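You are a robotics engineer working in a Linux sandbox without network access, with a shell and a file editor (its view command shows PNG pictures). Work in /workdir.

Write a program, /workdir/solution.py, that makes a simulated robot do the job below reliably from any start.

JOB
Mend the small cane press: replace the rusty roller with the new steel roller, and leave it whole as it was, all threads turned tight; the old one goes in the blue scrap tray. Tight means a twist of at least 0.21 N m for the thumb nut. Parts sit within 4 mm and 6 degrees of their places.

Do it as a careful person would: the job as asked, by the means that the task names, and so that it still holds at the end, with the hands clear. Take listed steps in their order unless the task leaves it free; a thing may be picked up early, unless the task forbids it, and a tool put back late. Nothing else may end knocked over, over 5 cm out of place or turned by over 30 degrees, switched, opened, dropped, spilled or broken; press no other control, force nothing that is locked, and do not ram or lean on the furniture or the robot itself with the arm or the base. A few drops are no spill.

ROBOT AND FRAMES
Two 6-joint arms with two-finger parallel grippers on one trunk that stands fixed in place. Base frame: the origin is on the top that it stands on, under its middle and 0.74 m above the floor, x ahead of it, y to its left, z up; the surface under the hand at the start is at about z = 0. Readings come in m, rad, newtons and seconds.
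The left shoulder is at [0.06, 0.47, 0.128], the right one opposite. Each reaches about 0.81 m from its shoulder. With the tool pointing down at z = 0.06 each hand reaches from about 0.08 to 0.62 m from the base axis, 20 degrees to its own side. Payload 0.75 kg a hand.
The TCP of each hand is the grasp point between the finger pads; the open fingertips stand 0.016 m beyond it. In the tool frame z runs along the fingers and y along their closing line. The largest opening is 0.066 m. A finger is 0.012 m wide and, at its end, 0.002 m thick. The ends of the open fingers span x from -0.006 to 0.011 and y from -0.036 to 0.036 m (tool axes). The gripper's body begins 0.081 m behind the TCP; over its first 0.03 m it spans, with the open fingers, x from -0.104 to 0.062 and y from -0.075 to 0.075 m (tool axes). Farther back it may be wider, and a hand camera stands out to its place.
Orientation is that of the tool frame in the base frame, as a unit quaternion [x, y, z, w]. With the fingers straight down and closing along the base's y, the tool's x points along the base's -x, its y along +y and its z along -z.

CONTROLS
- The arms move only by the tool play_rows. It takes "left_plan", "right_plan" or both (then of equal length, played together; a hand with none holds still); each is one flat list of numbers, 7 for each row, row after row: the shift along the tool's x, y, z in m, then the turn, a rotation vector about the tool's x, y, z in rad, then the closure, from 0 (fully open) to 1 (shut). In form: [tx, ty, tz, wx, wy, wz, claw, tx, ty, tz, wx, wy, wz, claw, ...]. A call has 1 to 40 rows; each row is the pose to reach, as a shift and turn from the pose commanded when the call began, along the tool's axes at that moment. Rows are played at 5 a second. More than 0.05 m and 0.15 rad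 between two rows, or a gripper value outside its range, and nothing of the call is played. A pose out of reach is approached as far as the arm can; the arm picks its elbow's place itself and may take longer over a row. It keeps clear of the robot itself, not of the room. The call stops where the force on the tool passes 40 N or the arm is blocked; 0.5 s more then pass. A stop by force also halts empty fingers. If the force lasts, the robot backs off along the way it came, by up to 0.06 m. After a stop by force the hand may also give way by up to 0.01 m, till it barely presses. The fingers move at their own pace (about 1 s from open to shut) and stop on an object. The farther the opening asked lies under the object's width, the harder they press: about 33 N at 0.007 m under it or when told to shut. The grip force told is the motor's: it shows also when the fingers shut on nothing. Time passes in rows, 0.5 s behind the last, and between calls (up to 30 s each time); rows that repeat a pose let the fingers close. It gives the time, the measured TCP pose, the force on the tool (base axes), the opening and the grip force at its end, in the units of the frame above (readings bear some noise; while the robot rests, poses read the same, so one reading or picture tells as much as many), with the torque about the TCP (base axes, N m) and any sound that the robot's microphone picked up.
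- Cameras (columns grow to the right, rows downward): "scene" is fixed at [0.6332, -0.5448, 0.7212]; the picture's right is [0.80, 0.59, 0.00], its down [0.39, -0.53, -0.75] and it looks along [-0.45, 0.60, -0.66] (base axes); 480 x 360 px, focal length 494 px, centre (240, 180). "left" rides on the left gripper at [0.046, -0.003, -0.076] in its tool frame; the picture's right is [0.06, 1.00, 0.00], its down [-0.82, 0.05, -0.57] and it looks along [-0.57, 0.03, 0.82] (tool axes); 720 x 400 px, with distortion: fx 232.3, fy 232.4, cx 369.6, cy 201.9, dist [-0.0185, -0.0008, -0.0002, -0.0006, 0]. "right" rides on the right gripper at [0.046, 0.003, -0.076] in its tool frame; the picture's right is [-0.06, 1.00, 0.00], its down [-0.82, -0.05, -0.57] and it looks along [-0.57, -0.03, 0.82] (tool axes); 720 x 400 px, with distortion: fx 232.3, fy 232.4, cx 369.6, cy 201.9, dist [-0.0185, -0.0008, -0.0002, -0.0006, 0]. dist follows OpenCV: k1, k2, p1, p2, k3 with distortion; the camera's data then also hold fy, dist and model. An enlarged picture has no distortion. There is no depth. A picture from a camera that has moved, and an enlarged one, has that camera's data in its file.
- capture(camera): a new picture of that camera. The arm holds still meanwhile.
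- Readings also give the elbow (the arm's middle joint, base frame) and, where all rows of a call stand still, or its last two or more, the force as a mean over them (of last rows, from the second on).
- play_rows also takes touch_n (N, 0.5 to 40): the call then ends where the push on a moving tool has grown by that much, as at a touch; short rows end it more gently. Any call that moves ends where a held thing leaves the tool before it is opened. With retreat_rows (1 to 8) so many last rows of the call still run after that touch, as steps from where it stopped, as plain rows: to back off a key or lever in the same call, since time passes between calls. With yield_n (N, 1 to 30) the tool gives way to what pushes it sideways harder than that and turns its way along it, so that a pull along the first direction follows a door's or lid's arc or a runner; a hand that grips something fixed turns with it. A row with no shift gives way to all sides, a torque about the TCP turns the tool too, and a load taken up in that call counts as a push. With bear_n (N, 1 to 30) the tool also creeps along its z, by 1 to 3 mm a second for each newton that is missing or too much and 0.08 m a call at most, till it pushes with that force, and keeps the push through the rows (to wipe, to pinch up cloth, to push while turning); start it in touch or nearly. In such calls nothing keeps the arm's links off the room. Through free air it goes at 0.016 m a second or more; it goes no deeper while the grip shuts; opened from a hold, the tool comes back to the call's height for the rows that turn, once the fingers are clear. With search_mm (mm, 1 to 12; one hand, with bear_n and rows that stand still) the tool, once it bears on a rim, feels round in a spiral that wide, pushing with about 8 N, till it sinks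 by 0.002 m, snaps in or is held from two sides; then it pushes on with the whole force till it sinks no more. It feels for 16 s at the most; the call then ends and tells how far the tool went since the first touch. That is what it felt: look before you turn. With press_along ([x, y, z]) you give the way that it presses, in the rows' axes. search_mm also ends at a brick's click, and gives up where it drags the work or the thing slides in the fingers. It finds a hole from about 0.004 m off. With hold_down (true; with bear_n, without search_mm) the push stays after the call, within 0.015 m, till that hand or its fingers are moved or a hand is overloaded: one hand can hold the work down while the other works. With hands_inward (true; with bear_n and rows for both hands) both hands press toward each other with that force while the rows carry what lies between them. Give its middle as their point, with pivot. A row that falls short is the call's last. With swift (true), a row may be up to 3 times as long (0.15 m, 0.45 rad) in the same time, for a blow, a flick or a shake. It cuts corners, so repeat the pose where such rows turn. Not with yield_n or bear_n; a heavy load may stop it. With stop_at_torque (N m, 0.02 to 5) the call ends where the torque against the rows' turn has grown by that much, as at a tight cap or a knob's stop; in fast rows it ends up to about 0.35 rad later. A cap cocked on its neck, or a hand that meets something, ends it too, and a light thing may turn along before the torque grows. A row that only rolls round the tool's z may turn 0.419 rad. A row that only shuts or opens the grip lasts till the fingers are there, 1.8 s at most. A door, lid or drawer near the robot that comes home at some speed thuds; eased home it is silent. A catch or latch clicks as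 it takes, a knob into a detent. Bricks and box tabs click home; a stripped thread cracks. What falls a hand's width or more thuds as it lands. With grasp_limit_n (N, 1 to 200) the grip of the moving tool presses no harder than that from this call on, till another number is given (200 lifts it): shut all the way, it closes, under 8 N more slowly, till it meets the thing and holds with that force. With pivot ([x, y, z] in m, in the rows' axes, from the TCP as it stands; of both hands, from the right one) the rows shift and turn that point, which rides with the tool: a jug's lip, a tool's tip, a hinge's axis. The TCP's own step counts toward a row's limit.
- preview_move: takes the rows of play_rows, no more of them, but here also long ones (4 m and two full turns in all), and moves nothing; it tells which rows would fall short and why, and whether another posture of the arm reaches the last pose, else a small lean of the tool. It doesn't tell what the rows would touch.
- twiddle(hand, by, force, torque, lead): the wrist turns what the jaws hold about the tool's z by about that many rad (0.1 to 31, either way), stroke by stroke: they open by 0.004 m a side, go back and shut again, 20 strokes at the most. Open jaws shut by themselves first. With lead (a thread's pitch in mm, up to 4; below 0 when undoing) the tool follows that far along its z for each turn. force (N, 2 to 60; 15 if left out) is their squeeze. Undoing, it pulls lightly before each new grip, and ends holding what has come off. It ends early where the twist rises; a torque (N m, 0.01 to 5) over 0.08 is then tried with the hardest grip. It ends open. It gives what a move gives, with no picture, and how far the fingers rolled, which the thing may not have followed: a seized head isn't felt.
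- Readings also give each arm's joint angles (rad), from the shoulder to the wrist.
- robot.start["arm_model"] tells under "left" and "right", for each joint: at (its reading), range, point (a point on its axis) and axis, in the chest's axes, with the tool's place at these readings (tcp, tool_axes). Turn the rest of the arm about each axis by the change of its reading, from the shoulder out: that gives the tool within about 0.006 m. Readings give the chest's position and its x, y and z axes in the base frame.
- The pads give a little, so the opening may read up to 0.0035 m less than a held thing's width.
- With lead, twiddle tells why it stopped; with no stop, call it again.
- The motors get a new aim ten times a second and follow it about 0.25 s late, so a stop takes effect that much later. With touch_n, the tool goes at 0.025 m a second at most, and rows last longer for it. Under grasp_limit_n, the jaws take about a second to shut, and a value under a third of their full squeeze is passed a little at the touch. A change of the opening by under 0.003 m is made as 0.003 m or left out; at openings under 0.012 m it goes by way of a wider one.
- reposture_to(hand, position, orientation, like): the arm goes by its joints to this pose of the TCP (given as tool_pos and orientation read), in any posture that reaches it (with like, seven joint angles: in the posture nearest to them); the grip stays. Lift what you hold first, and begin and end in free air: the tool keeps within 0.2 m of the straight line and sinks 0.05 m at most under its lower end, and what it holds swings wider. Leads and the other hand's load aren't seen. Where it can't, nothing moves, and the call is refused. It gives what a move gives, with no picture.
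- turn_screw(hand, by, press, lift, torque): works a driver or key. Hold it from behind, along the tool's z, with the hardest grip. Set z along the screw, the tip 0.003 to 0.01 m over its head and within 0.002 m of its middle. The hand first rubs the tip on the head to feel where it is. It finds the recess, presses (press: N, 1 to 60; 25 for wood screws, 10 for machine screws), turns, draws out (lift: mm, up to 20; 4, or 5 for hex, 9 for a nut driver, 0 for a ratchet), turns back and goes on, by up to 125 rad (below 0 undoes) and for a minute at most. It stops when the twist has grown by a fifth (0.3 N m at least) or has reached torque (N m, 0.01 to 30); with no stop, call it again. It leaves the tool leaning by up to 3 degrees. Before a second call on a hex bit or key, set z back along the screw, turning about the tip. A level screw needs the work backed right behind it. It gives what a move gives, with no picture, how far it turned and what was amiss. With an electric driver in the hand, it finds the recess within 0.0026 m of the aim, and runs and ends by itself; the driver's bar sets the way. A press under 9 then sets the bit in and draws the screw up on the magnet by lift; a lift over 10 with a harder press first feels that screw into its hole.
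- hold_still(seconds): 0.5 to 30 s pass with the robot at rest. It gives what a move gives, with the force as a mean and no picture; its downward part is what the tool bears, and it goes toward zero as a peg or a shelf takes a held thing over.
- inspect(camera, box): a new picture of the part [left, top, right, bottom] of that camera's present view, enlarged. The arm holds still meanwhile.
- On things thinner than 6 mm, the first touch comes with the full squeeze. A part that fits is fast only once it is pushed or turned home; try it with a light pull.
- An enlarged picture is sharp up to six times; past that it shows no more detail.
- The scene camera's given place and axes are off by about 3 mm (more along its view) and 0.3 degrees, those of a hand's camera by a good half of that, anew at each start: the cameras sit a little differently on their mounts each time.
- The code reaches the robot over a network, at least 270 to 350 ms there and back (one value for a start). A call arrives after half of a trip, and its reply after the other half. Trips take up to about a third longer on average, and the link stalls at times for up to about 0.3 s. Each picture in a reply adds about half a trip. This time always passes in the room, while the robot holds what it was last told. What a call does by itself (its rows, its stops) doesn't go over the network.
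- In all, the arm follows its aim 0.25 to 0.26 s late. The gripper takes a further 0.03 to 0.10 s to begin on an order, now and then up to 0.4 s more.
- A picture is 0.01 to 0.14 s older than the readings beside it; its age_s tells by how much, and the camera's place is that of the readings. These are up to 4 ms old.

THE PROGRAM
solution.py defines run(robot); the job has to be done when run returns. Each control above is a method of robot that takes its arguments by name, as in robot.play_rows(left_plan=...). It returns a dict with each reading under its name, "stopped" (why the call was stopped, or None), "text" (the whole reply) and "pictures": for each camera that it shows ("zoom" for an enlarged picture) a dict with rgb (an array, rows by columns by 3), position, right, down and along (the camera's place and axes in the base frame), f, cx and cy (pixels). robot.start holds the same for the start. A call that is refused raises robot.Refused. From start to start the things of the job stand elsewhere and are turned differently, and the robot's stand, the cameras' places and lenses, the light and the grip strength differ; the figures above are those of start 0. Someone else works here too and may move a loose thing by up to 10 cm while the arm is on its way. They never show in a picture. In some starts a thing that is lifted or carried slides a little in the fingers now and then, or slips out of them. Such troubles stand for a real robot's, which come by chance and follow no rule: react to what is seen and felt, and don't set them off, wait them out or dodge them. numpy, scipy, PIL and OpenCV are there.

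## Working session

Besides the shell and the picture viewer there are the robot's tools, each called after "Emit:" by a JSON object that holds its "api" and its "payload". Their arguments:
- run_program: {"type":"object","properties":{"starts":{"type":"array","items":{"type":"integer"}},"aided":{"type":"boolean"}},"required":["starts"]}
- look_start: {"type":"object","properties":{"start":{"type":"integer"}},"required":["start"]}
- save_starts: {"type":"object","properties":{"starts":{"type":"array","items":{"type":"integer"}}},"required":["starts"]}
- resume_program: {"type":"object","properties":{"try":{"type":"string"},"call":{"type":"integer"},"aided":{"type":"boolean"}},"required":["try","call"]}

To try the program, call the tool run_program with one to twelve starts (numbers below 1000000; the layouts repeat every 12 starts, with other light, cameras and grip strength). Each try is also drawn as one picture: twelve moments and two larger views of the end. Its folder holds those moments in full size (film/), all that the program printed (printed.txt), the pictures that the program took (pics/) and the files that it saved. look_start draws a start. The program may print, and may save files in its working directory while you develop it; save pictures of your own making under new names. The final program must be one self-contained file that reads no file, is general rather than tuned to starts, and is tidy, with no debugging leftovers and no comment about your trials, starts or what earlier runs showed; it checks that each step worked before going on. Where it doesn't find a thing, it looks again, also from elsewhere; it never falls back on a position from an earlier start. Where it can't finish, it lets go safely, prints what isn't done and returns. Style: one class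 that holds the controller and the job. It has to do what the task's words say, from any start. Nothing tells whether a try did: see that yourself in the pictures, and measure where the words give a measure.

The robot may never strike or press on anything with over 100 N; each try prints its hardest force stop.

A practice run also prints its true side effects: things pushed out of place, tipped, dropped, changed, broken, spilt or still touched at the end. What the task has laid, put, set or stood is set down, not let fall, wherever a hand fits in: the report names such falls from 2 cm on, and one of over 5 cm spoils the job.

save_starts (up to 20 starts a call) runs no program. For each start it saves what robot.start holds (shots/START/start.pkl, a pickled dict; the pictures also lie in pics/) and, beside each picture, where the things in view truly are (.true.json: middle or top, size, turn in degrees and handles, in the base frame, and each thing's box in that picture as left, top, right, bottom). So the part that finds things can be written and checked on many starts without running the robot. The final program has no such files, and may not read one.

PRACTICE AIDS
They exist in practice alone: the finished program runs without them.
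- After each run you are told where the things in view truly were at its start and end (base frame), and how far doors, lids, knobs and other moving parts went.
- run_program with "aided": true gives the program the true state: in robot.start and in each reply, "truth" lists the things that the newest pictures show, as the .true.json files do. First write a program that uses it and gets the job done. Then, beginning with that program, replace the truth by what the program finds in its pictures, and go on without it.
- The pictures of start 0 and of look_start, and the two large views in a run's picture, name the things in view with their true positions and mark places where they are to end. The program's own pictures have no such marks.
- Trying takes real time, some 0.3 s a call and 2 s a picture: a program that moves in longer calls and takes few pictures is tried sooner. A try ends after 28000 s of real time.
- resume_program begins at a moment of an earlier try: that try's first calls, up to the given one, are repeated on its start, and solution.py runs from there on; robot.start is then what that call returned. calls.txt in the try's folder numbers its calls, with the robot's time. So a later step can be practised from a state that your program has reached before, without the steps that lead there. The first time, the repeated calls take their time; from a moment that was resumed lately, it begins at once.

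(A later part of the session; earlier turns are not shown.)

```bash
cd /workdir/dev; cat c_vision.py
```

```text
# ---------------------------------------------------------------- finding a shape in a picture

CELL = 0.005
TABLE = np.stack(np.meshgrid(np.arange(0, 0.5, CELL), np.arange(-0.55, 0.55, CELL), 0.0, indexing="ij"), -1)[:, :, 0]


def ramp(value, low, high):
    return np.clip((value - low) / (high - low), 0, 1)


def camera_pose(picture):
    axes = np.array([picture["right"], picture["down"], picture["along"]], float).T
    return frame(picture["position"], Rotation.from_matrix(axes).as_matrix())


def make_view(picture, table=None):
    """A picture without distortion, with its camera and one map for each telling paint.

    Paints are told by how they differ from the table; its colour is taken from this picture unless it is given."""
    rgb = np.asarray(picture["rgb"], np.float32) / 255
    view = Record(f=picture["f"], centre=np.array([picture["cx"], picture["cy"]]) - 0.5, size=np.array(rgb.shape[1::-1]),
                  pose=camera_pose(picture), tone=np.sqrt(cv2.GaussianBlur(rgb, (0, 0), 0.6) + 0.01), rgb=picture["rgb"])
    red, green, blue = np.moveaxis(np.log(cv2.GaussianBlur(rgb, (0, 0), 1.0) + 0.04), 2, 0)
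    colour = np.dstack([np.maximum(red, green), red - green, green - blue])
    if table is None:
        samples, inside = on_table(view, colour, TABLE[:70, 30:-30])
        samples = samples[inside & (samples[..., 1] > 0.03) & (samples[..., 2] > 0.1)]
        table = np.median(samples[samples[:, 0] > np.percentile(samples[:, 0], 95) - 0.5], 0)
    light, redness, yellowness = np.moveaxis(colour - table.astype(np.float32), 2, 0)
    is_green = ramp(np.minimum(table[1] - 0.2 - colour[..., 1], colour[..., 2]), 0.02, 0.2)
    is_blue = ramp(-colour[..., 2], 0.10, 0.30)
    drab = (1 - is_green) * (1 - is_blue)
    is_rust = ramp(-light, 0.1, 0.45) * ramp(redness, 0.08, 0.17)
    is_dark = ramp(-light, 0.4, 0.75) * drab * (1 - ramp(redness, 0.02, 0.1))
    is_wood = ramp(redness, 0.025, 0.075) * ramp(yellowness, -0.08, 0.02)
    is_steel = ramp(-redness, 0.03, 0.1) * ramp(light, -0.6, -0.3) * drab
    view.cues = np.dstack([is_green, is_dark, is_blue, is_rust, is_wood, is_steel]).astype(np.float32)
    view.bare = ((np.abs(redness) < 0.07) & (np.abs(yellowness) < 0.16) & (light > -0.55)).astype(np.float32)
    view.table = table
    return view


def on_table(view, image, points):
    """What a map of the picture shows at a grid of points, and which of them lie within it."""
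    pixels = project(view, apply(inverse(view.pose), points))
    return sample(image, pixels), (pixels > 0).all(2) & (pixels < view.size).all(2)


def project(view, points):
    return points[..., :2] / np.maximum(points[..., 2:], 1e-3) * view.f + view.centre


def rays(view, pixels):
    return np.concatenate([(pixels - view.centre) / view.f, np.ones(pixels.shape[:-1] + (1,))], -1)


def sample(image, pixels):
    pixels = pixels.astype(np.float32)
    return cv2.remap(image, pixels[..., 0], pixels[..., 1], cv2.INTER_LINEAR, borderMode=cv2.BORDER_REPLICATE)


def cast(scene, directions):
    """Depth, paint and normal of what each ray meets first among (shape, pose in the camera)."""
    depth, paint, normal = np.full(len(directions), 9.0), np.full(len(directions), -1), np.zeros((len(directions), 3))
    for body, pose in scene:
        normals = body.planes[:, :3] @ pose[:3, :3].T
        slope = (directions @ normals.T).astype(np.float32)
        slope[slope == 0] = 1e-9
        reach = (normals @ pose[:3, 3] - body.planes[:, 3]).astype(np.float32) / slope
        entries = np.where(slope < 0, reach, -9)
        enter = np.maximum.reduceat(entries, body.starts, 1)
        enter[(enter > np.minimum.reduceat(np.where(slope > 0, reach, 9), body.starts, 1)) | (enter < 0)] = 9
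        first = enter.min(1)
        hit = first < depth
        depth[hit], paint[hit] = first[hit], body.paint[enter[hit].argmin(1)]
        normal[hit] = normals[np.abs(entries[hit] - first[hit, None]).argmin(1)]
    return depth, paint, normal


def outline(view, body, pose, others=(), count=500, margin=-3):
    """Points on the visible edges of a shape, with their normals in the picture and the paint on both sides."""
    corners = apply(pose, body.corners)
    a, b = corners[body.edges[:, 0]], corners[body.edges[:, 1]]
    front = np.einsum("efk,ek->ef", body.normals @ pose[:3, :3].T, a) < 0
    drawn = (front[:, 0] != front[:, 1]) | (body.sharp & front.any(1))
    drawn &= (body.weight[body.owner] > 0) & (a[:, 2] > 0.01) & (b[:, 2] > 0.01)
    if not drawn.any():
        return None
    a, b, weight, rounded = a[drawn], b[drawn], body.weight[body.owner[drawn]], ~body.sharp[drawn]
    along = project(view, b) - project(view, a)
    length = np.hypot(*along.T) + 1e-9
    run = np.cumsum(np.minimum(length, 900))
    step = np.clip(run[-1] / (2 * count), 1.5, 4000 / count)
    marks = np.arange(0, run[-1], step)
    edge = np.searchsorted(run, marks)
    points = b[edge] + (a - b)[edge] * ((run[edge] - marks) / np.minimum(length, 900)[edge])[:, None]
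    pixels = project(view, points)
    inside = (pixels > -margin).all(1) & (pixels < view.size - 1 + margin).all(1)
    edge, points, pixels = edge[inside], points[inside], pixels[inside]
    normal = np.c_[-along[edge, 1], along[edge, 0]] / length[edge, None]
    probes = np.vstack([pixels, pixels - 2 * normal, pixels + 2 * normal])
    depth, paint, facing = (x.reshape((3, len(edge)) + x.shape[1:])
                            for x in cast([(body, pose), *others], rays(view, probes)))
    slack = 0.0007 + points[:, 2] * 8 / view.f
    seen = (paint[1] != paint[2]) | ((facing[1] * facing[2]).sum(1) < 0.8) | (np.abs(depth[1] - depth[2]) > 3 * slack)
    seen &= (depth[0] > points[:, 2] - 0.0007) & (np.minimum(depth[1], depth[2]) > points[:, 2] - slack - 0.01 * rounded[edge])
    if seen.sum() < 12:
        return None
    sign = (paint[2, seen, None] == np.arange(6)) * 1.0 - (paint[1, seen, None] == np.arange(6))
    plain = np.where(paint[1, seen] == paint[2, seen], 0.4, 1.0)
    return Record(points=points[seen], pixels=pixels[seen], normal=normal[seen], sign=sign, step=step,
                  weight=weight[edge[seen]] * plain)


def normal_jacobian(view, points, normal):
    """Pixels by which points move along their normals for each twist of the shape in the camera's frame."""
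    slope = np.c_[normal, -(normal * points[:, :2]).sum(1) / points[:, 2]] * view.f / points[:, 2:]
    return np.c_[slope, np.cross(points, slope)]


def contrast(tone_step, cue_step, sign):
    """From 0 to 1: how much a step in the picture looks like the edge that is expected there."""
    plain = np.minimum(np.linalg.norm(tone_step, axis=-1) / 0.12, 1)
    told = np.clip((cue_step * sign).sum(-1) * 1.5, -0.3, 1)
    return np.where(sign.any(-1), 0.35 * plain + 0.65 * told, 0.7 * plain)


def search(view, edges, covariance, tries=2500):
    """The twist within the covariance that lays the edges best on the picture, by a beam search from coarse to fine."""
    random = np.random.default_rng(1)
    rows = np.vstack([normal_jacobian(view, edges.points, np.tile(n, (len(edges.points), 1))) for n in np.eye(2)])
    motion = rows.T @ rows / len(rows)
    stiffness = np.linalg.inv(covariance)
    reach = np.sqrt(np.trace(motion @ covariance))
    extent = np.sqrt(np.linalg.eigvalsh(np.cov(edges.pixels.T))[0])
    scale = float(np.clip(min(reach / 2.5, extent / 2.5), 1.2, 10))
    twists = np.vstack([np.zeros(6), random.normal(size=(tries, 6)) @ np.linalg.cholesky(covariance).T * 1.2])
    while True:
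        tone, cues = (cv2.GaussianBlur(m, (0, 0), 0.6 * scale) for m in (view.tone, view.cues))
        root = np.linalg.cholesky(np.linalg.inv(stiffness + 3 * motion / scale ** 2))
        for _ in range(3):
            moved = edges.points @ Rotation.from_rotvec(twists[:, 3:]).as_matrix().transpose(0, 2, 1)
            pixels = project(view, moved + twists[:, None, :3])
            before, behind = pixels - scale * edges.normal, pixels + scale * edges.normal
            score = contrast(sample(tone, behind) - sample(tone, before), sample(cues, behind) - sample(cues, before),
                             edges.sign) @ edges.weight / edges.weight.sum()
            score -= 0.004 * np.einsum("ki,ij,kj->k", twists, stiffness, twists)
            beam = []
            for twist in twists[np.argsort(-score)[:300]]:
                if len(beam) < 12 and all((twist - b) @ motion @ (twist - b) > (0.5 * scale) ** 2 for b in beam):
                    beam.append(twist)
            parents = np.repeat(beam, np.r_[100, 50, np.full(10, 25)][:len(beam)], 0)
            twists = np.vstack([beam, parents + random.normal(size=parents.shape) @ root.T])
        if scale < 1.6:
            return beam[0]
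        scale /= 1.6


def match(view, edges, reach):
    """For each edge point, how far along its normal the picture's edge lies, and how clear that is."""
    offsets = np.arange(-reach - 2, reach + 3)
    tangent = edges.normal[:, ::-1] * (1, -1)
    lines = [edges.pixels[:, None] + offsets[:, None] * edges.normal[:, None] + s * tangent[:, None] for s in (-1.5, 0, 1.5)]
    tone, cues = (sum(sample(m, line) for line in lines) / 3 for m in (view.tone, view.cues))
    slope = np.linalg.norm(tone[:, 2:] - tone[:, :-2], axis=2)
    middle = slope[:, 1:-1]
    told = np.clip(((cues[:, 4:] - cues[:, :-4]) * edges.sign[:, None]).sum(2) * 1.5, -0.3, 1)
    merit = ((middle >= slope[:, :-2]) & (middle > slope[:, 2:])) * np.minimum(middle, 0.15) ** 0.7 * (0.4 + told)
    merit *= np.exp(-0.5 * (offsets[2:-2] / (0.6 * reach)) ** 2)
    index, best = np.arange(len(merit)), merit.argmax(1)
    left, peak, right = (slope[index, best + k] for k in range(3))
    offset = offsets[best + 2] + 0.5 * (left - right) / np.minimum(left - 2 * peak + right, -1e-6)
    clear = ramp(peak, 0.012, 0.06) * (merit[index, best] > 0)
    return np.where(clear > 0, offset, 0), clear


def locate(view, body, guess, covariance, others=(), tries=2500):
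    """Pose of a shape in the camera's frame near a guess, with its covariance and the share of edges that fit."""
    edges = outline(view, body, guess, others, 160)
    if edges is None:
        return None
    pose = from_twist(search(view, edges, covariance, tries)) @ guess
    stiffness = np.linalg.inv(covariance)
    for reach in (5, 3, 2, 2):
        edges = outline(view, body, pose, others)
        if edges is None:
            return None
        offset, clear = match(view, edges, reach)
        rows, strayed, step = normal_jacobian(view, edges.points, edges.normal), to_twist(pose @ inverse(guess)), np.zeros(6)
        for _ in range(4):
            miss = offset - rows @ step
            weight = edges.weight * clear / (1 + (miss / (0.35 * reach)) ** 2) ** 2 * min(edges.step / 6, 1)
            information = rows.T @ (rows * weight[:, None])
            step = np.linalg.solve(information + stiffness, rows.T @ (weight * offset) - stiffness @ strayed)
        pose = from_twist(step) @ pose
    fit = (edges.weight * ramp(clear, 0, 0.5) * (np.abs(miss) < 0.8)).sum() / edges.weight.sum()
    return Record(pose=pose, information=information / 4, covariance=np.linalg.inv(information / 4 + stiffness), fit=fit,
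                  length=edges.weight.sum() * edges.step, edges=edges)


def depth_map(view, scene, step=6):
    """Depth of the known shapes at every few pixels."""
    pixels = np.dstack(np.meshgrid(*(np.arange(0, n + step, step) for n in view.size)))
    return cast(scene, rays(view, pixels.reshape(-1, 2)))[0].reshape(pixels.shape[:2]).astype(np.float32), step


def sweep(view, body, stances, low, high, others, grid):
    """The likeliest poses of a shape that has one of the stances anywhere between two corners of the table."""
    to_camera, (hidden, step), blurred, best = inverse(view.pose), depth_map(view, others), {}, []
    counts = np.maximum(np.ceil(np.subtract(high, low) / 0.15), 1).astype(int)
    cell = np.subtract(high, low) / counts
    offsets = np.dstack(np.meshgrid(*(np.arange(-c / 2, c / 2, grid) + grid / 2 for c in cell), 0)).reshape(-1, 3)
    for index in np.ndindex(*counts):
        middle = shift(*(low + (np.array(index) + 0.5) * cell))
        distance = (to_camera @ middle)[2, 3]
        if distance < 0.04:
            continue
        scale = 1.5 ** np.clip(np.round(np.log(0.7 * grid * view.f / distance) / np.log(1.5)), 1, 7)
        if scale not in blurred:
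            blurred[scale] = [cv2.GaussianBlur(m, (0, 0), 0.6 * scale) for m in (view.tone, view.cues)]
        tone, cues = blurred[scale]
        for stance in stances:
            edges = outline(view, body, to_camera @ middle @ stance, count=70, margin=np.inf)
            if edges is None:
                continue
            points = edges.points + (offsets @ to_camera[:3, :3].T)[:, None]
            pixels = project(view, points)
            before, behind = pixels - scale * edges.normal, pixels + scale * edges.normal
            score = contrast(sample(tone, behind) - sample(tone, before), sample(cues, behind) - sample(cues, before), edges.sign)
            seen = (pixels > 0).all(2) & (pixels < view.size).all(2) & (sample(hidden, pixels / step) > points[..., 2])
            score = np.where(seen, score, 0.15) @ edges.weight / edges.weight.sum()
            best += [(score[k], shift(*offsets[k]) @ middle @ stance) for k in np.argsort(-score)[:3]]
    kept = []
    for _, pose in sorted(best, key=lambda entry: -entry[0]):
        if len(kept) < 8 and all(np.abs(apply(pose, body.corners) - apply(k, body.corners)).max() > 3 * grid for k in kept):
            kept.append(pose)
    return kept


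def painted(view, body, pose, paint, others):
    """How well, from 0 to 1, the visible faces of one paint show it in the picture."""
    pixels = np.clip(project(view, apply(pose, body.corners)), 0, view.size - 1)
    pixels = np.dstack(np.meshgrid(*np.linspace(pixels.min(0), pixels.max(0), 32).T))
    directions = rays(view, pixels.reshape(-1, 2))
    depth, paints, _ = cast([(body, pose)], directions)
    seen = (paints == paint) & (depth < cast(others, directions)[0])
    return float(sample(view.cues[..., paint], pixels).ravel()[seen].mean()) if seen.sum() > 8 else 0.0
```

```bash
cd /workdir/dev; cat d_arm.py e_ctl.py
```

```text
# ---------------------------------------------------------------- the arms

HANDS = ("left", "right")
JOINTS = [0, 1, 3, 4, 5, 6]
OPENING, CRUISE, ROLL = 0.066, 0.235, 2.85
DEAD_BAND = np.array([2.3, 17, 4.5, 1.7, 2.3, 2.2]) * 1e-3
JOINT_STEP = np.array([0.08, 0.045, 0.07, 0.1, 0.08, 0.14])


def hand_pose(position, facing, lean=0.0):
    """Fingers down with the camera looking toward facing; a lean makes it look more steeply down."""
    return frame(position) @ turn("z", facing) @ frame(axes=np.diag([-1.0, 1, -1])) @ turn("y", lean)


def facing_of(pose):
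    return np.arctan2(-pose[1, 0], -pose[0, 0])


def wrap(angle):
    return (angle + np.pi) % (2 * np.pi) - np.pi


def at_height(pose, height):
    return shift(z=height - pose[2, 3]) @ pose


def between(a, b, share):
    return a @ from_twist(to_twist(inverse(a) @ b) * share)


def make_arm(start, hand):
    model = start["arm_model"][hand]
    chest = frame(start["chest position"], np.array(start["chest axes"]).T)
    axes = np.array(model["axis"])[JOINTS] @ chest[:3, :3].T
    tool = chest @ frame(model["tcp"], Rotation.from_matrix(np.array(model["tool_axes"]).T).as_matrix())
    arm = Record(at=np.array(model["at"])[JOINTS], points=apply(chest, np.array(model["point"])[JOINTS]), tool=tool,
                 axes=axes / np.linalg.norm(axes, axis=1)[:, None], limits=np.array(model["range"])[JOINTS],
                 slack=np.zeros(6), claw=0.0, seen=None, mounts=[])
    size = error_basis(arm, arm.at, np.eye(4), 0).shape[1]
    arm.errors, arm.doubt = np.zeros(size), np.eye(size)
    return arm


def chain(arm, angles):
    """Pose of the tool, pose of each joint, and the twist that each joint gives for one rad."""
    pose, joints, twists = np.eye(4), [], []
    for point, axis, turned in zip(arm.points, arm.axes, Rotation.from_rotvec(arm.axes * (angles - arm.at)[:, None]).as_matrix()):
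        joints.append(pose @ frame(point))
        twists.append(np.r_[np.cross(joints[-1][:3, 3], pose[:3, :3] @ axis), pose[:3, :3] @ axis])
        pose = pose @ frame(point - turned @ point, turned)
    return pose @ arm.tool, joints, np.array(twists).T


def solve_joints(arm, pose, angles):
    """Joint angles near the given ones that reach a pose, and whether they do so within their ranges."""
    for _ in range(30):
        tool, _, twists = chain(arm, angles)
        miss, rows = to_twist(inverse(tool) @ pose), adjoint(inverse(tool)) @ twists
        if np.abs(miss).max() < 2e-5:
            return angles, bool(((angles > arm.limits[:, 0] + 0.04) & (angles < arm.limits[:, 1] - 0.04)).all())
        step = np.linalg.solve(rows.T @ rows + 1e-5 * np.eye(6), rows.T @ miss)
        angles = angles + step / max(1, np.abs(step).max() / 0.5)
    return angles, False


def error_basis(arm, angles, mount, load):
    """How each unknown fault of the arm, at one standard deviation, twists the hand's camera in its own frame."""
    tool, joints, twists = chain(arm, angles)
    sag = twists.T @ np.r_[0, 0, -load, np.cross(tool[:3, 3], (0, 0, -load))]
    columns = [np.diag([0.012, 0.012, 0.002, 0.002, 0.002, 0.02]), twists * [0.02, 0.01, 0.01, 0.03, 0.03, 0.03],
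               twists * sag * 0.005] + [adjoint(joint) * np.repeat((0.0007, 0.003), 3) for joint in joints]
    return np.hstack([adjoint(inverse(tool @ mount)) @ np.hstack(columns), np.diag(np.repeat((0.0017, 0.003), 3))])


def level(place, lie, height=None):
    """The nearest pose in which a thing lies so on a level top, at a given height or at that which it seems to have."""
    ground = place @ inverse(lie)
    return shift(*ground[:2, 3], ground[2, 3] if height is None else height) @ turn("z", heading(ground)) @ lie


def home(hand):
    side = 1 if hand == "left" else -1
    return hand_pose((0.28, 0.55 * side, 0.26), -side * 90 * DEG)


# ---------------------------------------------------------------- the controller and the job

STEPS = (("left", "back nut", "table"), ("right", "front nut", "table"), ("right", "bridge", "table"),
         ("right", "top roller", "rest"), ("left", "rusty roller", "tray"), ("right", "new roller", "press"),
         ("right", "top roller", "press"), ("right", "bridge", "press"), ("right", "front nut", "press"), ("left", "back nut", "press"))
NUT_OPENING, PITCH, THREAD, TIGHTEN_TO = 0.046, 1.25 * MM, 7.5 * MM, 0.34


class Setback(Exception):
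    """A step has not worked out this time."""


class PressMender:
    def __init__(self, robot):
        self.robot, self.start, self.reading = robot, robot.start, robot.start
        self.arms = {hand: make_arm(robot.start, hand) for hand in HANDS}
        self.things, self.palm, self.parking, self.bare = catalogue(), shape(palm_solids()), {}, None
        self.tints = {camera: make_view(picture).table for camera, picture in robot.start["pictures"].items()}
        self.scene_camera = camera_pose(robot.start["pictures"]["scene"])
        for hand, arm in self.arms.items():
            arm.mounts.append(to_twist(inverse(self.read_tool(hand)) @ camera_pose(robot.start["pictures"][hand])))
            arm.to_tool = inverse(self.mount(hand))

    # ------------------------------------------------------------ readings and where the hands truly are

    def call(self, control, **arguments):
        try:
            self.reading = {**self.reading, **getattr(self.robot, control)(**arguments)}
        except self.robot.Refused as refusal:
            raise Setback(f"{control} was refused: {refusal}") from refusal
        return self.reading

    def read_tool(self, hand):
        return frame(self.reading[hand + "_tool_pos"], Rotation.from_quat(self.reading[hand + "_orientation"]).as_matrix())

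    def gap(self, hand):
        return self.reading[hand + "_finger_gap"]

    def mount(self, hand):
        return from_twist(np.mean(self.arms[hand].mounts, 0))

    def read_camera(self, hand):
        """A picture taken since the last move tells the pose more finely than the joints do."""
        arm = self.arms[hand]
        return self.read_tool(hand) @ self.mount(hand) if arm.seen is None else arm.seen

    def joints(self, hand):
        angles = np.array(self.reading[hand + "_joint angles"])[JOINTS]
        return solve_joints(self.arms[hand], self.read_camera(hand) @ inverse(self.mount(hand)), angles)[0]

    def basis(self, hand, angles):
        load = sum(thing.weight for thing in self.things.values() if thing.base == hand)
        return error_basis(self.arms[hand], angles, self.mount(hand), load)

    def camera(self, hand):
        return self.read_camera(hand) @ from_twist(self.basis(hand, self.joints(hand)) @ self.arms[hand].errors)

    def camera_doubt(self, hand):
        basis = self.basis(hand, self.joints(hand))
        return basis @ self.arms[hand].doubt @ basis.T + spread(np.eye(4), 0.4, 0.1)

    def tool(self, hand):
        return self.camera(hand) @ self.arms[hand].to_tool

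    def wrist(self, hand):
        """How far the last joint has rolled about the tool's z."""
        arm = self.arms[hand]
        return self.joints(hand)[-1] * np.sign(arm.axes[-1] @ arm.tool[:3, 2])

    def bearing(self, hand, pose):
        """The way from the shoulder to a place, which is where the hand faces there with its wrist unrolled."""
        return np.arctan2(*(pose[:3, 3] - self.arms[hand].points[0])[1::-1])

    def aim(self, hand, pose, angles):
        """Joint angles at which the tool truly has a pose, and whether it is within reach."""
        arm, mount = self.arms[hand], self.mount(hand)
        for _ in range(2):
            error = from_twist(self.basis(hand, angles) @ arm.errors)
            angles, reached = solve_joints(arm, pose @ inverse(mount @ error @ arm.to_tool), angles)
        return angles, reached

    def eased(self, hand, pose):
        """The pose, with the hand leaning toward the shoulder as far as the arm needs for keeping its elbow bent."""
        arm, bearing = self.arms[hand], self.bearing(hand, pose)
        wrist, axis = apply(inverse(arm.tool), arm.points[4]), np.array([np.sin(bearing), -np.cos(bearing), 0])
        stretch = np.interp(pose[2, 3], (0.19, CRUISE), (0.593, 0.58))
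        for lean in np.arange(0, 30, 0.25) * DEG:
            leaning = frame(pose[:3, 3], Rotation.from_rotvec(axis * lean).as_matrix() @ pose[:3, :3])
            if np.linalg.norm(apply(leaning, wrist) - arm.points[1]) < stretch:
                break
        return leaning

    def reaches(self, hand, pose):
        arm, bearing = self.arms[hand], self.bearing(hand, pose)
        waist, wrist = bearing * arm.axes[0, 2], wrap(bearing - facing_of(pose)) * np.sign(arm.axes[-1] @ arm.tool[:3, 2])
        return np.allclose(self.eased(hand, pose), pose) and self.aim(hand, pose, np.r_[waist, arm.at[1:5], wrist])[1]

    # ------------------------------------------------------------ where the things are

    def place(self, name):
        """Pose of a thing or of a hand's tool; None for a thing that is not found."""
        if name == "table" or name in HANDS:
            return self.tool(name) if name in HANDS else np.eye(4)
        thing = self.things[name]
        base = self.place(thing.base)
        return None if base is None or thing.pose is None else base @ thing.pose

    def note(self, name, base, place):
        self.things[name].base, self.things[name].pose = base, inverse(self.place(base)) @ place

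    def riders(self, base):
        return [name for name, thing in self.things.items() if thing.base == base]

    def body(self, name):
        """A thing's shape together with all that sits in it."""
        solids = [solid for rider in self.riders(name) for solid in moved(self.things[rider].solids, self.things[rider].pose)]
        return shape(self.things[name].solids + solids) if solids else self.things[name].shape

    def surroundings(self, *left_out):
        """Shapes and poses of all known things but some and what sits in these."""
        known = [(thing.shape, self.place(name)) for name, thing in self.things.items()
                 if name not in left_out and thing.base not in left_out]
        return [(body, place) for body, place in known if place is not None]

    # ------------------------------------------------------------ moving

    def send(self, hand, commands, touching=False, **options):
        """Plays joint angles as rows, and keeps account of how far the command then leads each joint."""
        arm, start = self.arms[hand], self.joints(hand)
        origin = inverse(chain(arm, start + arm.slack)[0])
        rows = [[*to_twist(origin @ chain(arm, angles)[0]), arm.claw] for angles in commands]
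        reply = self.call("play_rows", **{hand + "_plan": np.ravel(rows).tolist()}, **options)
        arm.seen = None
        ended = self.joints(hand)
        arm.slack = commands[-1] - ended
        if reply["stopped"] or "out of reach" in reply["text"]:
            arm.slack = np.zeros(6)
        elif not touching:
            trust = np.interp(np.abs(ended - start), (0.002, 0.004, 0.05), (0, 0.4, 1))
            usual = np.sign(commands[-1] - commands[-min(len(commands), 6)] + (ended - start) * 0.01) * DEAD_BAND
            arm.slack += trust * (usual - arm.slack)
        return reply

    def play(self, hand, poses, hold=1, **options):
        """Takes the tool through true poses, no joint too fast and each led by its dead band the way that it goes."""
        arm, commands = self.arms[hand], []
        angles = turning = self.joints(hand)
        slack = np.clip(arm.slack, -DEAD_BAND - 0.004, DEAD_BAND + 0.004)
        for pose in poses:
            before, (angles, reached) = angles, self.aim(hand, self.eased(hand, pose), angles)
            if not reached:
                raise Setback(f"the {hand} hand cannot reach {pose[:3, 3].round(3)}")
            going = np.abs(angles - turning) > 0.0012
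            slack = np.where(going, np.sign(angles - turning) * DEAD_BAND, slack)
            turning = np.where(going, angles, turning)
            commands += list(np.linspace(before, angles, int(np.abs((angles - before) / JOINT_STEP).max()) + 2)[1:] + slack)
        commands = np.array(commands + commands[-1:] * hold)
        for part in np.array_split(commands, (len(commands) + 39) // 40):
            reply = self.send(hand, part, **options)
            if reply["stopped"]:
                trace_play(self, hand, poses, angles, reply)
                raise Setback(f"the {hand} hand {reply['stopped']}")
        trace_play(self, hand, poses, angles, reply)

    def move(self, hand, pose, pace=0.025, **options):
        """A straight move of pace metres a row at most."""
        start = self.tool(hand)
        twist = to_twist(inverse(start) @ pose)
        count = int(np.ceil(max(np.linalg.norm(twist[:3]) / pace, np.linalg.norm(twist[3:]) / min(4.4 * pace, 0.11), 1)))
        self.play(hand, [between(start, pose, (k + 1) / count) for k in range(count)], **options)

    def rise(self, hand, height=CRUISE):
        tool = self.tool(hand)
        if tool[2, 3] < height - 0.012:
            self.move(hand, at_height(tool, height), 0.015)

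    def travel(self, hand, pose):
        """Goes over everything to a high pose, turning the way that keeps the wrist within its range."""
        self.rise(hand)
        start = self.tool(hand)
        facing = self.bearing(hand, start) - self.wrist(hand)
        by = self.bearing(hand, pose) - wrap(self.bearing(hand, pose) - facing_of(pose)) - facing
        if abs(by) > 2.8:
            self.move(hand, hand_pose((start[:3, 3] + pose[:3, 3]) / 2, facing + by / 2))
        self.move(hand, pose)

    def settle(self, hand, pose, within=0.001, height=0.004):
        """Corrects the tool's pose in free air till the friction of the joints leaves it close."""
        for _ in range(6):
            miss = to_twist(inverse(pose) @ self.tool(hand))
            if np.linalg.norm(miss * (1, 1, 0, 0.03, 0.03, 0.06)) < within and abs(miss[2]) < height:
                break
            self.move(hand, pose, 0.01, hold=2)

    def lower(self, hand, pose, beyond=0.0, step=0.007):
        """Lets the tool down to a pose, or beyond, in steps that press but lightly; returns how high above it ended."""
        height = self.tool(hand)[2, 3] - pose[2, 3]
        while height > 0.0015 - beyond:
            self.move(hand, shift(z=max(height - step, -beyond - 0.001)) @ pose, 0.004, touching=True)
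            before, height = height, self.tool(hand)[2, 3] - pose[2, 3]
            if before - height < 0.0012:
                break
        return height

    def relax(self, hand):
        """Takes the push off the arm where it stands."""
        self.send(hand, [self.joints(hand)] * 2, touching=True)

    def set_fingers(self, hand, opening, **options):
        arm = self.arms[hand]
        arm.claw = float(np.clip(1 - opening / OPENING, 0, 1))
        self.send(hand, [self.joints(hand) + arm.slack] * 2, touching=True, **options)

    def roll_to(self, hand, angle, opening, pace=0.41, **options):
        """Sets the fingers, then rolls the wrist alone, as far as one call goes."""
        arm, start, by = self.arms[hand], self.joints(hand), angle - self.wrist(hand)
        arm.claw = float(np.clip(1 - opening / OPENING, 0, 1))
        rows = [[0, 0, 0, 0, 0, rolled, arm.claw] for rolled in np.linspace(0, by, int(abs(by) / pace) + 2)[:40]]
        reply = self.call("play_rows", **{hand + "_plan": np.ravel(rows).tolist()}, **options)
        arm.seen = None
        arm.slack = np.zeros(6) if reply["stopped"] else np.r_[(arm.slack + start - self.joints(hand))[:5], 0]
        trace_roll(self, hand, angle - by, reply)
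        return reply

    # ------------------------------------------------------------ looking

    def look(self, camera, points=None):
        """An enlarged picture that holds the given points, or else all of the view; its pose is where the camera truly is."""
        whole = self.start["pictures"][camera]
        size = np.array(whole["rgb"].shape[1::-1])
        pixels = np.array([(0, 0), size])
        if points is not None:
            pose = self.camera(camera) if camera in HANDS else self.scene_camera
            lens = Record(f=whole["f"], centre=np.array([whole["cx"], whole["cy"]]))
            pixels = np.clip(project(lens, apply(inverse(pose), points)), 0, size)
        half = size / 2 * np.clip(((np.ptp(pixels, axis=0) + 24) / size).max(), 1 / 6, 0.96)
        middle = np.clip((pixels.min(0) + pixels.max(0)) / 2, half, size - half)
        window = np.r_[middle - half, middle + half].round().astype(int).tolist()
        view = make_view(self.call("inspect", camera=camera, box=window)["pictures"]["zoom"], self.tints[camera])
        view.camera = camera
        if camera in HANDS:
            arm = self.arms[camera]
            if arm.seen is None:
                arm.mounts.append(to_twist(inverse(self.read_tool(camera)) @ view.pose))
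            arm.seen = view.pose
            view.pose, view.doubt = self.camera(camera), self.camera_doubt(camera)
        else:
            view.pose, view.doubt = self.scene_camera @ inverse(camera_pose(whole)) @ view.pose, spread(np.eye(4), 2.5, 0.2)
        return view

    def look_at(self, camera, name, margin=0.0):
        corners = apply(self.place(name), self.body(name).corners)
        return self.look(camera, np.vstack([corners + (x, y, 0) for x in (-margin, margin) for y in (-margin, margin)]))

    def hiding(self, view, *left_out):
        """What may stand before other things in a picture, as shapes with their poses in the camera's frame."""
        scene = self.surroundings(*left_out) + [(shape(finger_solids(self.gap(hand))), self.tool(hand)) for hand in HANDS]
        scene += [(self.palm, self.tool(hand)) for hand in HANDS if hand != view.camera]
        return [(body, inverse(view.pose) @ pose) for body, pose in scene]

    def sight(self, view, name, guesses, millimetres, degrees):
        """The best fit of a thing to a picture near some guesses, which are unsure by so much along the table's axes."""
        to_camera, body, others, fits = inverse(view.pose), self.body(name), self.hiding(view, name, "tray"), []
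        for guess in guesses:
            doubt = carry(to_camera, spread(frame(guess[:3, 3]), millimetres, degrees)) + view.doubt
            found = locate(view, body, to_camera @ guess, doubt, others, 2500 if len(guesses) == 1 else 1200)
            if found:
                found.place, found.paint = view.pose @ found.pose, painted(view, body, found.pose, self.things[name].paint, others)
                fits.append(found)
        best = max(fits, key=lambda found: found.fit * (1 + found.paint), default=None)
        trace_sight(self, view, name, best, guesses)
        return best if best and best.fit > 0.3 and best.paint > 0.2 and best.length > 100 else None

    def scan(self, view, name, low, high):
        """Seeks a thing anywhere between two corners of the table."""
        thing, body = self.things[name], self.body(name)
        size = np.ptp(body.corners, axis=0).max()
        turns = np.arange(0, 2 * np.pi / thing.symmetry - 0.01, (12 if size > 0.05 else 30) * DEG)
        stances = [turn("z", angle) @ lie for lie in thing.lies for angle in turns]
        guesses = sweep(view, body, stances, low, high, self.hiding(view, name), min(0.011, size / 6))
        return self.sight(view, name, guesses, (8, 8, 1), (0.2, 0.2, 6))

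    def find_fingers(self, hand):
        """Measures where the camera sits on the hand."""
        arm, body = self.arms[hand], shape(finger_solids(self.gap(hand)))
        view = self.look(hand, apply(self.tool(hand), np.array([(x, y, z) for x, z in ((12, 20), (-12, -10)) for y in (-42, 42)]) * MM))
        found = locate(view, body, arm.to_tool, spread(np.eye(4), 1.7, 0.17))
        snap("fingers", view, found)
        if found is None or found.fit < 0.5:
            return False
        trace("fingers", hand, twist_text(to_twist(inverse(arm.to_tool) @ found.pose)), found.fit)
        arm.to_tool = found.pose
        return True

    def check_press(self, hand):
        """Learns the arm's faults from where the press appears to the hand's camera."""
        arm, view = self.arms[hand], self.look_at(hand, "press")
        guess = inverse(view.pose) @ self.place("press")
        found = locate(view, self.body("press"), guess, 2 * view.doubt + spread(np.eye(4), 0.7, 0.2), self.hiding(view, "press"))
        snap("press", view, found)
        if found is None or found.fit < 0.5 or found.length < 300:
            trace("press not found", found and (found.fit, found.length))
            return False
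        basis, surprise = self.basis(hand, self.joints(hand)), to_twist(guess @ inverse(found.pose))
        noise = found.covariance / 6 + spread(np.eye(4), 0.15, 0.04)
        gain = arm.doubt @ basis.T @ np.linalg.inv(basis @ arm.doubt @ basis.T + noise)
        arm.errors, arm.doubt = arm.errors + gain @ surprise, arm.doubt - gain @ basis @ arm.doubt
        trace("press", hand, "fit %.2f len %d" % (found.fit, found.length), "surprise at tool", twist_text(adjoint(inverse(arm.to_tool)) @ surprise))
        return True
```

```bash
cd /workdir/dev; cat f_job.py
```

```text
    # ------------------------------------------------------------ finding things

    def survey(self):
        for hand in HANDS:
            self.travel(hand, home(hand))
            self.find_fingers(hand)
        whole = self.look("scene")
        for name in ("press", "tray", "rest"):
            found = self.scan(whole, name, (0, -0.42), (0.42, 0.42))
            if not found:
                raise Setback(f"the {name} is not found")
            self.note(name, "table", level(found.place, np.eye(4), 0))
            found = self.sight(self.look_at("scene", name, 0.01), name, [self.place(name)], (4, 4, 0.3), (0.1, 0.1, 2)) or found
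            self.note(name, "table", level(found.place, np.eye(4), 0))
            if name == "press":
                correction = self.place(name) @ inverse(found.place)
                self.scene_camera, whole.pose = correction @ self.scene_camera, correction @ whole.pose
        bare, inside = on_table(whole, whole.bare, TABLE)
        bare = cv2.morphologyEx(np.uint8((bare > 0.5) & inside), cv2.MORPH_CLOSE, np.ones((3, 3), np.uint8))
        self.bare = cv2.distanceTransform(np.pad(bare, 1), cv2.DIST_L2, 5)[1:-1, 1:-1] * CELL

    def calibrate(self, hand):
        side, press = 1 if hand == "left" else -1, self.place("press")
        for (x, y, z), facing in (((0, 90, 255), 90), ((60, 80, 230), 130), ((-20, 80, 230), 50), ((0, 130, 225), 90)):
            self.travel(hand, hand_pose((press @ at(x, y * side, z))[:3, 3], -side * facing * DEG))
            self.check_press(hand)

    def spot(self, hand, name):
        """Brings the place of a thing, and of the base that it is on, up to date as the hand's camera sees them."""
        thing = self.things[name]
        if "press" in (name, thing.base):
            return self.check_press(hand)
        if thing.base != "table":
            self.spot(hand, thing.base)
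        doubt = (6, 6, 1.5) if thing.base == "table" else (2, 3, 0.7)
        found = self.sight(self.look_at(hand, name, 0.015), name, [self.place(name)], doubt, (0.3, 0.3, 9 if thing.symmetry > 2 else 3))
        if not found:
            thing.lost = True
            raise Setback(f"the {name} is not where it was")
        if thing.base == "table":
            self.note(name, "table", level(found.place, thing.lies[0]))
        else:
            self.note(name, thing.base, level(found.place, np.eye(4)))
        return True

    def seek(self, hand, name):
        """Looks for a lost thing in the places made for it and on the table round about."""
        thing, last = self.things[name], self.place(name)
        self.hover(hand, hand_pose(last[:3, 3], self.bearing(hand, last)))
        for camera in (hand, "scene"):
            view = self.look(camera)
            if hasattr(thing, "seat"):
                for base, pose in [("press", thing.seat)] + [("rest", thing.notch)] * ("roller" in name):
                    found = self.sight(view, name, [self.place(base) @ pose], (1.5, 2, 1), 0.5)
                    if found and found.fit > 0.45:
                        thing.base, thing.pose, thing.lost = base, pose, False
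                        return
            found = self.scan(view, name, last[:2, 3] - 0.13, last[:2, 3] + 0.13)
            if found:
                self.note(name, "table", level(found.place, thing.lies[0]))
                thing.lost = False
                return
        raise Setback(f"the {name} is not found")

    def check_hold(self, hand, name):
        """Measures how a part sits in the fingers."""
        thing, view = self.things[name], self.look_at(hand, name, 0.008)
        to_tool, others = self.arms[hand].to_tool, self.hiding(view, name)
        doubt = spread(to_tool, (3, 0.3, 3.5), (1, 3, 9) if thing.symmetry > 2 else (0.4, 2.5, 0.5))
        fits = []
        for tilts in ((0,), (-8, 8, -16, 16, -24, 24)):
            fits += [locate(view, thing.shape, to_tool @ turn("y", tilt * DEG) @ thing.pose, doubt, others) for tilt in tilts]
            found = max(filter(None, fits), key=lambda fit: fit.fit, default=None)
            if found and found.fit > 0.65:
                break
        snap("held " + name, view, found)
        if not found or found.fit < 0.4:
            raise Setback(f"the {name} is not seen in the fingers")
        trace("held", name, "fit %.2f len %d" % (found.fit, found.length), "change", twist_text(to_twist(inverse(to_tool) @ found.pose @ inverse(thing.pose))),
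              "now", twist_text(to_twist(inverse(to_tool) @ found.pose @ hand_pose(thing.grip[:3, 3], facing_of(inverse(thing.pose))))), "at", rel(self, view.pose @ found.pose), truth(self, name))
        thing.pose = inverse(to_tool) @ found.pose

    def tilt(self, name):
        """By how much a held part is tipped about the closing line of the fingers."""
        upward = self.things[name].pose[:3, 2]
        return np.arctan2(upward[0], -upward[2])

    # ------------------------------------------------------------ handling

    def room(self, pose, opening, *left_out):
        """How near the hand comes to other things on its way down to a pose."""
        points = apply(pose, hand_points(opening))
        points = np.vstack([points + (0, 0, height) for height in (0, 0.03, 0.06)])
        return min(clearance(body, place, points) for body, place in self.surroundings(*left_out))

    def ease(self, hand, pose, name, base):
        """How well a pose of the tool suits: it should be within reach, have room and roll the wrist little."""
        room = self.room(pose, self.things[name].width + 0.02, name) if base == "table" else 0
        return 300 * min(room, 0.01) - abs(wrap(self.bearing(hand, pose) - facing_of(pose))) - 100 * (not self.reaches(hand, pose))

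    def grips(self, name, place=None):
        thing, place = self.things[name], self.place(name) if place is None else place
        count = max(thing.symmetry, 2)
        places = [place @ turn("z", k * 2 * np.pi / count) for k in range(count)]
        return [hand_pose((place @ thing.grip)[:3, 3], heading(place) + np.pi / 2) for place in places]

    def hover(self, hand, pose, aside=0.0):
        """Goes high above a pose and a little behind it, where the camera sees it well; aside, it sees past a load."""
        above = at_height(hand_pose(pose[:3, 3], facing_of(pose)), CRUISE)
        middle = self.place("press")[0, 3] + 0.01
        self.travel(hand, min((above @ shift(0.04, side * aside) for side in (1, -1)), key=lambda pose: abs(pose[0, 3] - middle)))

    def free_place(self, hand, name, wished):
        """The bare place nearest to a wished one where a part and the hand that sets it there have room."""
        thing, spots = self.things[name], TABLE[::2, ::2].reshape(-1, 3)
        taken = self.surroundings(name) + [(self.things[other].shape, place) for other, place in self.parking.items() if other != name]
        for spot in spots[np.argsort(np.linalg.norm(spots - wished[:3, 3], axis=1))]:
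            for yaw in (0, np.pi / 2):
                place = frame(spot) @ turn("z", heading(wished) + yaw) @ thing.lies[0]
                points = apply(place, thing.shape.corners)
                cells = np.clip(np.round((points - TABLE[0, 0])[:, :2] / CELL).astype(int), 0, np.array(self.bare.shape) - 1)
                if self.bare[tuple(cells.T)].min() < 0.018 or self.bare[tuple(cells.mean(0).astype(int))] < 0.045:
                    continue
                if min(clearance(body, pose, points) for body, pose in taken) > 0.018 and any(
                        self.reaches(hand, shift(z=0.06) @ grip) and self.room(grip, thing.width + 0.02, name) > 0.01
                        for grip in self.grips(name, place)):
                    return place
        raise Setback(f"there is no room on the table for the {name}")

    def reach_for(self, hand, name):
        """Puts the open fingers around a part."""
        thing = self.things[name]
        self.set_fingers(hand, min(thing.width + 0.022, OPENING))
        merits = np.array([self.ease(hand, grip, name, thing.base) for grip in self.grips(name)])
        if thing.symmetry == 1:
            merits += [2 * self.ease(hand, grip, name, "press") for grip in self.grips(name, self.place("press") @ thing.seat)]
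        grip = lambda: self.grips(name)[merits.argmax()]
        self.hover(hand, grip())
        self.spot(hand, name)
        if thing.base == "press":
            self.move(hand, at_height(grip(), max(grip()[2, 3] + 0.05, 0.2)))
        self.move(hand, shift(z=0.05) @ grip(), 0.02)
        self.spot(hand, name)
        self.settle(hand, shift(z=0.043) @ grip(), 0.002)
        self.move(hand, grip(), 0.006)
        self.settle(hand, grip(), 0.0015, 0.002)

    def note_hold(self, hand, name):
        """The fingers have squared the part and put it midway between them."""
        self.note(name, hand, self.place(name))
        pose = self.things[name].pose
        self.things[name].pose = frame(pose[:3, 3] * (1, 0, 1)) @ turn("z", np.round(heading(pose) / (30 * DEG)) * 30 * DEG) @ turn("x", np.pi)

    def pick(self, hand, name):
        self.reach_for(hand, name)
        self.set_fingers(hand, 0)
        if abs(self.gap(hand) - self.things[name].width) > 0.003:
            self.things[name].lost = True
            raise Setback(f"the fingers did not close on the {name}")
        self.note_hold(hand, name)
        tool = self.tool(hand)
        self.move(hand, shift(z=0.03) @ tool, 0.006)
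        self.move(hand, at_height(tool, min(0.21, tool[2, 3] + 0.14)), 0.01)
        self.check_hold(hand, name)

    def bring(self, hand, name, base, poses, entry):
        """Holds a part just above the easiest of some poses on a base; gives that and the pose of the tool for it."""
        thing = self.things[name]
        goal = lambda pose: self.place(base) @ pose @ inverse(thing.pose)
        pose, small = max(poses, key=lambda pose: self.ease(hand, goal(pose), name, base)), thing.weight < 0.5
        self.hover(hand, goal(pose), 0 if base == "table" or small else 0.09)
        if base != "table":
            self.spot(hand, base)
        self.move(hand, at_height(goal(pose), CRUISE))
        self.move(hand, shift(z=entry + 0.016) @ goal(pose), 0.015)
        if base != "table" and small:
            self.spot(hand, base)
        self.check_hold(hand, name)
        self.settle(hand, shift(z=entry + 0.005) @ goal(pose), {"press": 0.0008, "rest": 0.0015}.get(base, 0.003))
        trace("above", truth(self, name), rel(self, self.place(name)))
        return pose, goal(pose)

    def fit_on_studs(self, hand, goal):
        """Lets a part down; where it stands on a stud's end, it circles under a light push till it sinks."""
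        height = self.lower(hand, goal, 0.004)
        for radius in (0.0015, 0.003, 0.0045):
            if height < 0.003:
                break
            pressing = shift(z=height - 0.003) @ goal
            circle = [shift(radius * np.cos(a), radius * np.sin(a)) @ pressing for a in np.arange(12) * 40 * DEG]
            self.play(hand, circle + [pressing], touching=True)
            height = self.lower(hand, goal, 0.004)
            trace("circled", radius, height)
        return height

    def fit_in_slots(self, hand, name, goal):
        """Lets a roller down between the cheeks; one that catches on a cheek tips in the fingers and would wedge."""
        thing, before = self.things[name], self.tilt(name)
        self.lower(hand, shift(z=thing.entry - 0.011) @ goal)
        self.check_hold(hand, name)
        if abs(self.tilt(name) - before) > 3 * DEG:
            raise Setback(f"the {name} has caught on a cheek")
        return self.lower(hand, goal, 0.004)

    def set_down(self, hand, name, base, poses, entry):
        thing = self.things[name]
        pose, goal = self.bring(hand, name, base, poses, entry)
        if base != "press":
            height = self.lower(hand, goal, 0.004)
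        else:
            height = self.fit_in_slots(hand, name, goal) if "roller" in name else self.fit_on_studs(hand, goal)
        self.look_at("scene", name); trace("ended", height / MM, truth(self, name), rel(self, self.place(name)))
        if height > 0.004:
            raise Setback(f"the {name} does not go down to its place")
        self.relax(hand)
        self.note(name, base, self.place(base) @ pose if base == "press" else self.place(name))
        self.set_fingers(hand, min(thing.width + 0.018, OPENING))
        self.move(hand, at_height(self.tool(hand), min(0.21, self.tool(hand)[2, 3] + 0.14)), 0.012)
        self.spot(hand, name)
        if base == "press":
            self.sight(self.look_at(hand, name, 0.015), name, [self.place(name)], (2, 2, 3), 1.5)

    # ------------------------------------------------------------ the nuts

    def nut_grip(self, hand, name):
        return hand_pose((self.place(name) @ self.things[name].grip)[:3, 3], facing_of(self.tool(hand)))

    def reach_for_nut(self, hand, name, wrist):
        """Puts the open fingers around a nut on its stud."""
        above = shift(z=0.04) @ self.nut_grip(hand, name)
        self.set_fingers(hand, NUT_OPENING)
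        self.travel(hand, hand_pose(above[:3, 3], self.bearing(hand, above)))
        self.check_press(hand)
        self.roll_to(hand, wrist, NUT_OPENING)
        self.check_press(hand)
        self.settle(hand, shift(z=0.022) @ self.nut_grip(hand, name), 0.002)
        self.move(hand, self.nut_grip(hand, name), 0.008)

    def stroke(self, hand, name, way, **options):
        """Grips the nut anew and turns it as far as the wrist goes: down the thread for way 1, up for -1."""
        thing = self.things[name]
        self.roll_to(hand, -way * ROLL, NUT_OPENING)
        self.settle(hand, self.nut_grip(hand, name), 0.0018, 0.0025)
        return self.turn_nut(hand, name, way, **options)

    def turn_nut(self, hand, name, way, **options):
        thing, before = self.things[name], self.wrist(hand)
        reply = self.roll_to(hand, way * ROLL, 0, **options)
        if abs(self.gap(hand) - thing.width) > 0.004:
            thing.lost = True
            raise Setback(f"the fingers did not close on the {name}")
        height = (thing.pose - thing.seat)[2, 3] - (self.wrist(hand) - before) / (2 * np.pi) * PITCH
        thing.pose = shift(z=np.clip(height, 0, THREAD)) @ thing.seat
        return reply

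    def unscrew(self, hand, name):
        """Undoes a nut stroke by stroke, with a light pull after each, till it comes off."""
        self.reach_for_nut(hand, name, ROLL)
        for _ in range(12):
            self.stroke(hand, name, -1)
            before = self.tool(hand)
            self.move(hand, shift(z=0.007) @ before, touching=True)
            if (self.tool(hand) - before)[2, 3] > 0.0035:
                break
            self.move(hand, before, touching=True)
        else:
            raise Setback(f"the {name} does not come off")
        self.things[name].base, self.things[name].pose = hand, turn("x", np.pi) @ inverse(self.things[name].grip)
        self.move(hand, shift(z=0.035) @ self.tool(hand), 0.008)
        self.check_hold(hand, name)
        self.roll_to(hand, 0, 0)

    def put_on_stud(self, hand, name):
        thing = self.things[name]
        start = shift(z=THREAD) @ thing.seat
        _, goal = self.bring(hand, name, "press", [start @ turn("z", k * 30 * DEG) for k in range(12)], thing.entry - THREAD)
        height = self.fit_on_studs(hand, goal)
        trace("ended", height / MM, truth(self, name), rel(self, self.place(name)))
        if abs(height) > 0.003:
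            raise Setback(f"the {name} does not go on its stud")
        self.move(hand, shift(z=-0.002) @ self.tool(hand), touching=True)
        thing.base, thing.pose = "press", start

    def screw_down(self, hand, name):
        """Runs a nut down its stud till it bears, then tightens it in small steps while reading the twist."""
        feeling = dict(pace=0.15, stop_at_torque=0.12)
        reply = self.turn_nut(hand, name, 1, **feeling)
        for _ in range(12):
            if reply["stopped"]:
                break
            reply = self.stroke(hand, name, 1, **feeling)
        else:
            raise Setback(f"the {name} does not take its thread")
        trace("snug", (self.things[name].pose - self.things[name].seat)[2, 3] / MM, truth(self, name))
        self.roll_to(hand, 0, NUT_OPENING)
        self.settle(hand, self.nut_grip(hand, name), 0.0018, 0.0025)
        self.set_fingers(hand, 0)
        twist = 0
        for _ in range(40):
            step = np.clip((TIGHTEN_TO + 0.03 - twist) / 10, 0.008, 0.03)
            twist = self.call("play_rows", **{hand + "_plan": [0, 0, 0, 0, 0, step, 1] * 3})[hand + "_wrist_torque"][2]
            trace("twist", step, twist, "%.3f" % self.wrist(hand))
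            if twist > TIGHTEN_TO:
                break
        self.call("play_rows", **{hand + "_plan": [0, 0, 0, 0, 0, 0, 1 - NUT_OPENING / OPENING] * 2})
        self.set_fingers(hand, NUT_OPENING)
        self.things[name].pose = self.things[name].seat
        self.move(hand, shift(z=0.04) @ self.tool(hand), 0.01)
        self.check_press(hand)
        self.sight(self.look_at(hand, name, 0.015), name, [self.place(name)], (0.5, 0.5, 3), (0.5, 0.5, 9))
        if twist < TIGHTEN_TO:
            raise Setback(f"the {name} does not get tight")

    # ------------------------------------------------------------ the job

    def take(self, hand, name):
        if "nut" in name and self.things[name].base == "press":
            self.unscrew(hand, name)
        else:
            self.pick(hand, name)

    def put(self, hand, name, base):
        thing = self.things[name]
        alike = lambda pose: [pose @ turn("z", k * 2 * np.pi / thing.symmetry) for k in range(thing.symmetry)]
        if base == "table":
            self.parking[name] = self.free_place(hand, name, self.parking.get(name, self.place(name)))
            self.set_down(hand, name, base, alike(self.parking[name]), 0)
        elif base == "rest":
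            self.set_down(hand, name, base, [thing.notch], 0.014)
        elif base == "tray":
            self.set_down(hand, name, base, [turn("z", angle) @ at(0, -3, 4) @ thing.lies[0] for angle in (0, np.pi)], 0.035)
        elif "nut" in name:
            self.put_on_stud(hand, name)
            self.screw_down(hand, name)
        else:
            self.set_down(hand, name, base, alike(thing.seat), thing.entry)

    def recover(self, hand, name):
        """After a setback, raises the hand and finds again whatever is lost."""
        thing = self.things[name]
        if thing.base == hand and self.gap(hand) < thing.width - 0.006:
            self.note(name, "table", self.place(name))
            thing.lost = True
        if thing.base != hand:
            self.set_fingers(hand, min(max(self.gap(hand), thing.width) + 0.012, OPENING))
        self.move(hand, at_height(self.tool(hand), max(self.tool(hand)[2, 3], 0.21)), 0.008)
        if thing.base == hand:
            self.check_hold(hand, name)
        for other, thing in self.things.items():
            if thing.lost:
                self.seek(hand, other)

    def transfer(self, hand, name, base):
        """Takes a part to its place on a base, beginning again where a step fails."""
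        thing = self.things[name]
        for attempt in range(6):
            try:
                if attempt:
                    self.recover(hand, name)
                if thing.base == hand and base == "press" and abs(self.tilt(name)) > 4 * DEG and "roller" in name:
                    self.put(hand, name, "rest")
                if thing.base != hand:
                    self.take(hand, name)
                    checkpoint(self, name + " held")
                self.put(hand, name, base)
                return checkpoint(self, name + " on " + base)
            except Setback as setback:
                problem = setback
                trace("SETBACK", setback, truth(self, name)); checkpoint(self, "setback")
        raise problem

    def mend(self):
        self.survey()
        for hand, name, x, y in (("right", "bridge", 115, 0), ("right", "front nut", 105, -130), ("left", "back nut", 105, 130)):
            self.parking[name] = self.free_place(hand, name, self.place("press") @ at(x, y, 0)); trace(name, rel(self, self.parking[name]))
        checkpoint(self, "survey")
        self.steps(0)

    def steps(self, first):
        for index, (hand, name, base) in list(enumerate(STEPS))[first:]:
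            if index < 2:
                self.calibrate(hand)
            self.transfer(hand, name, base)
            if index + 1 == len(STEPS) or STEPS[index + 1][0] != hand:
                self.travel(hand, home(hand))
```

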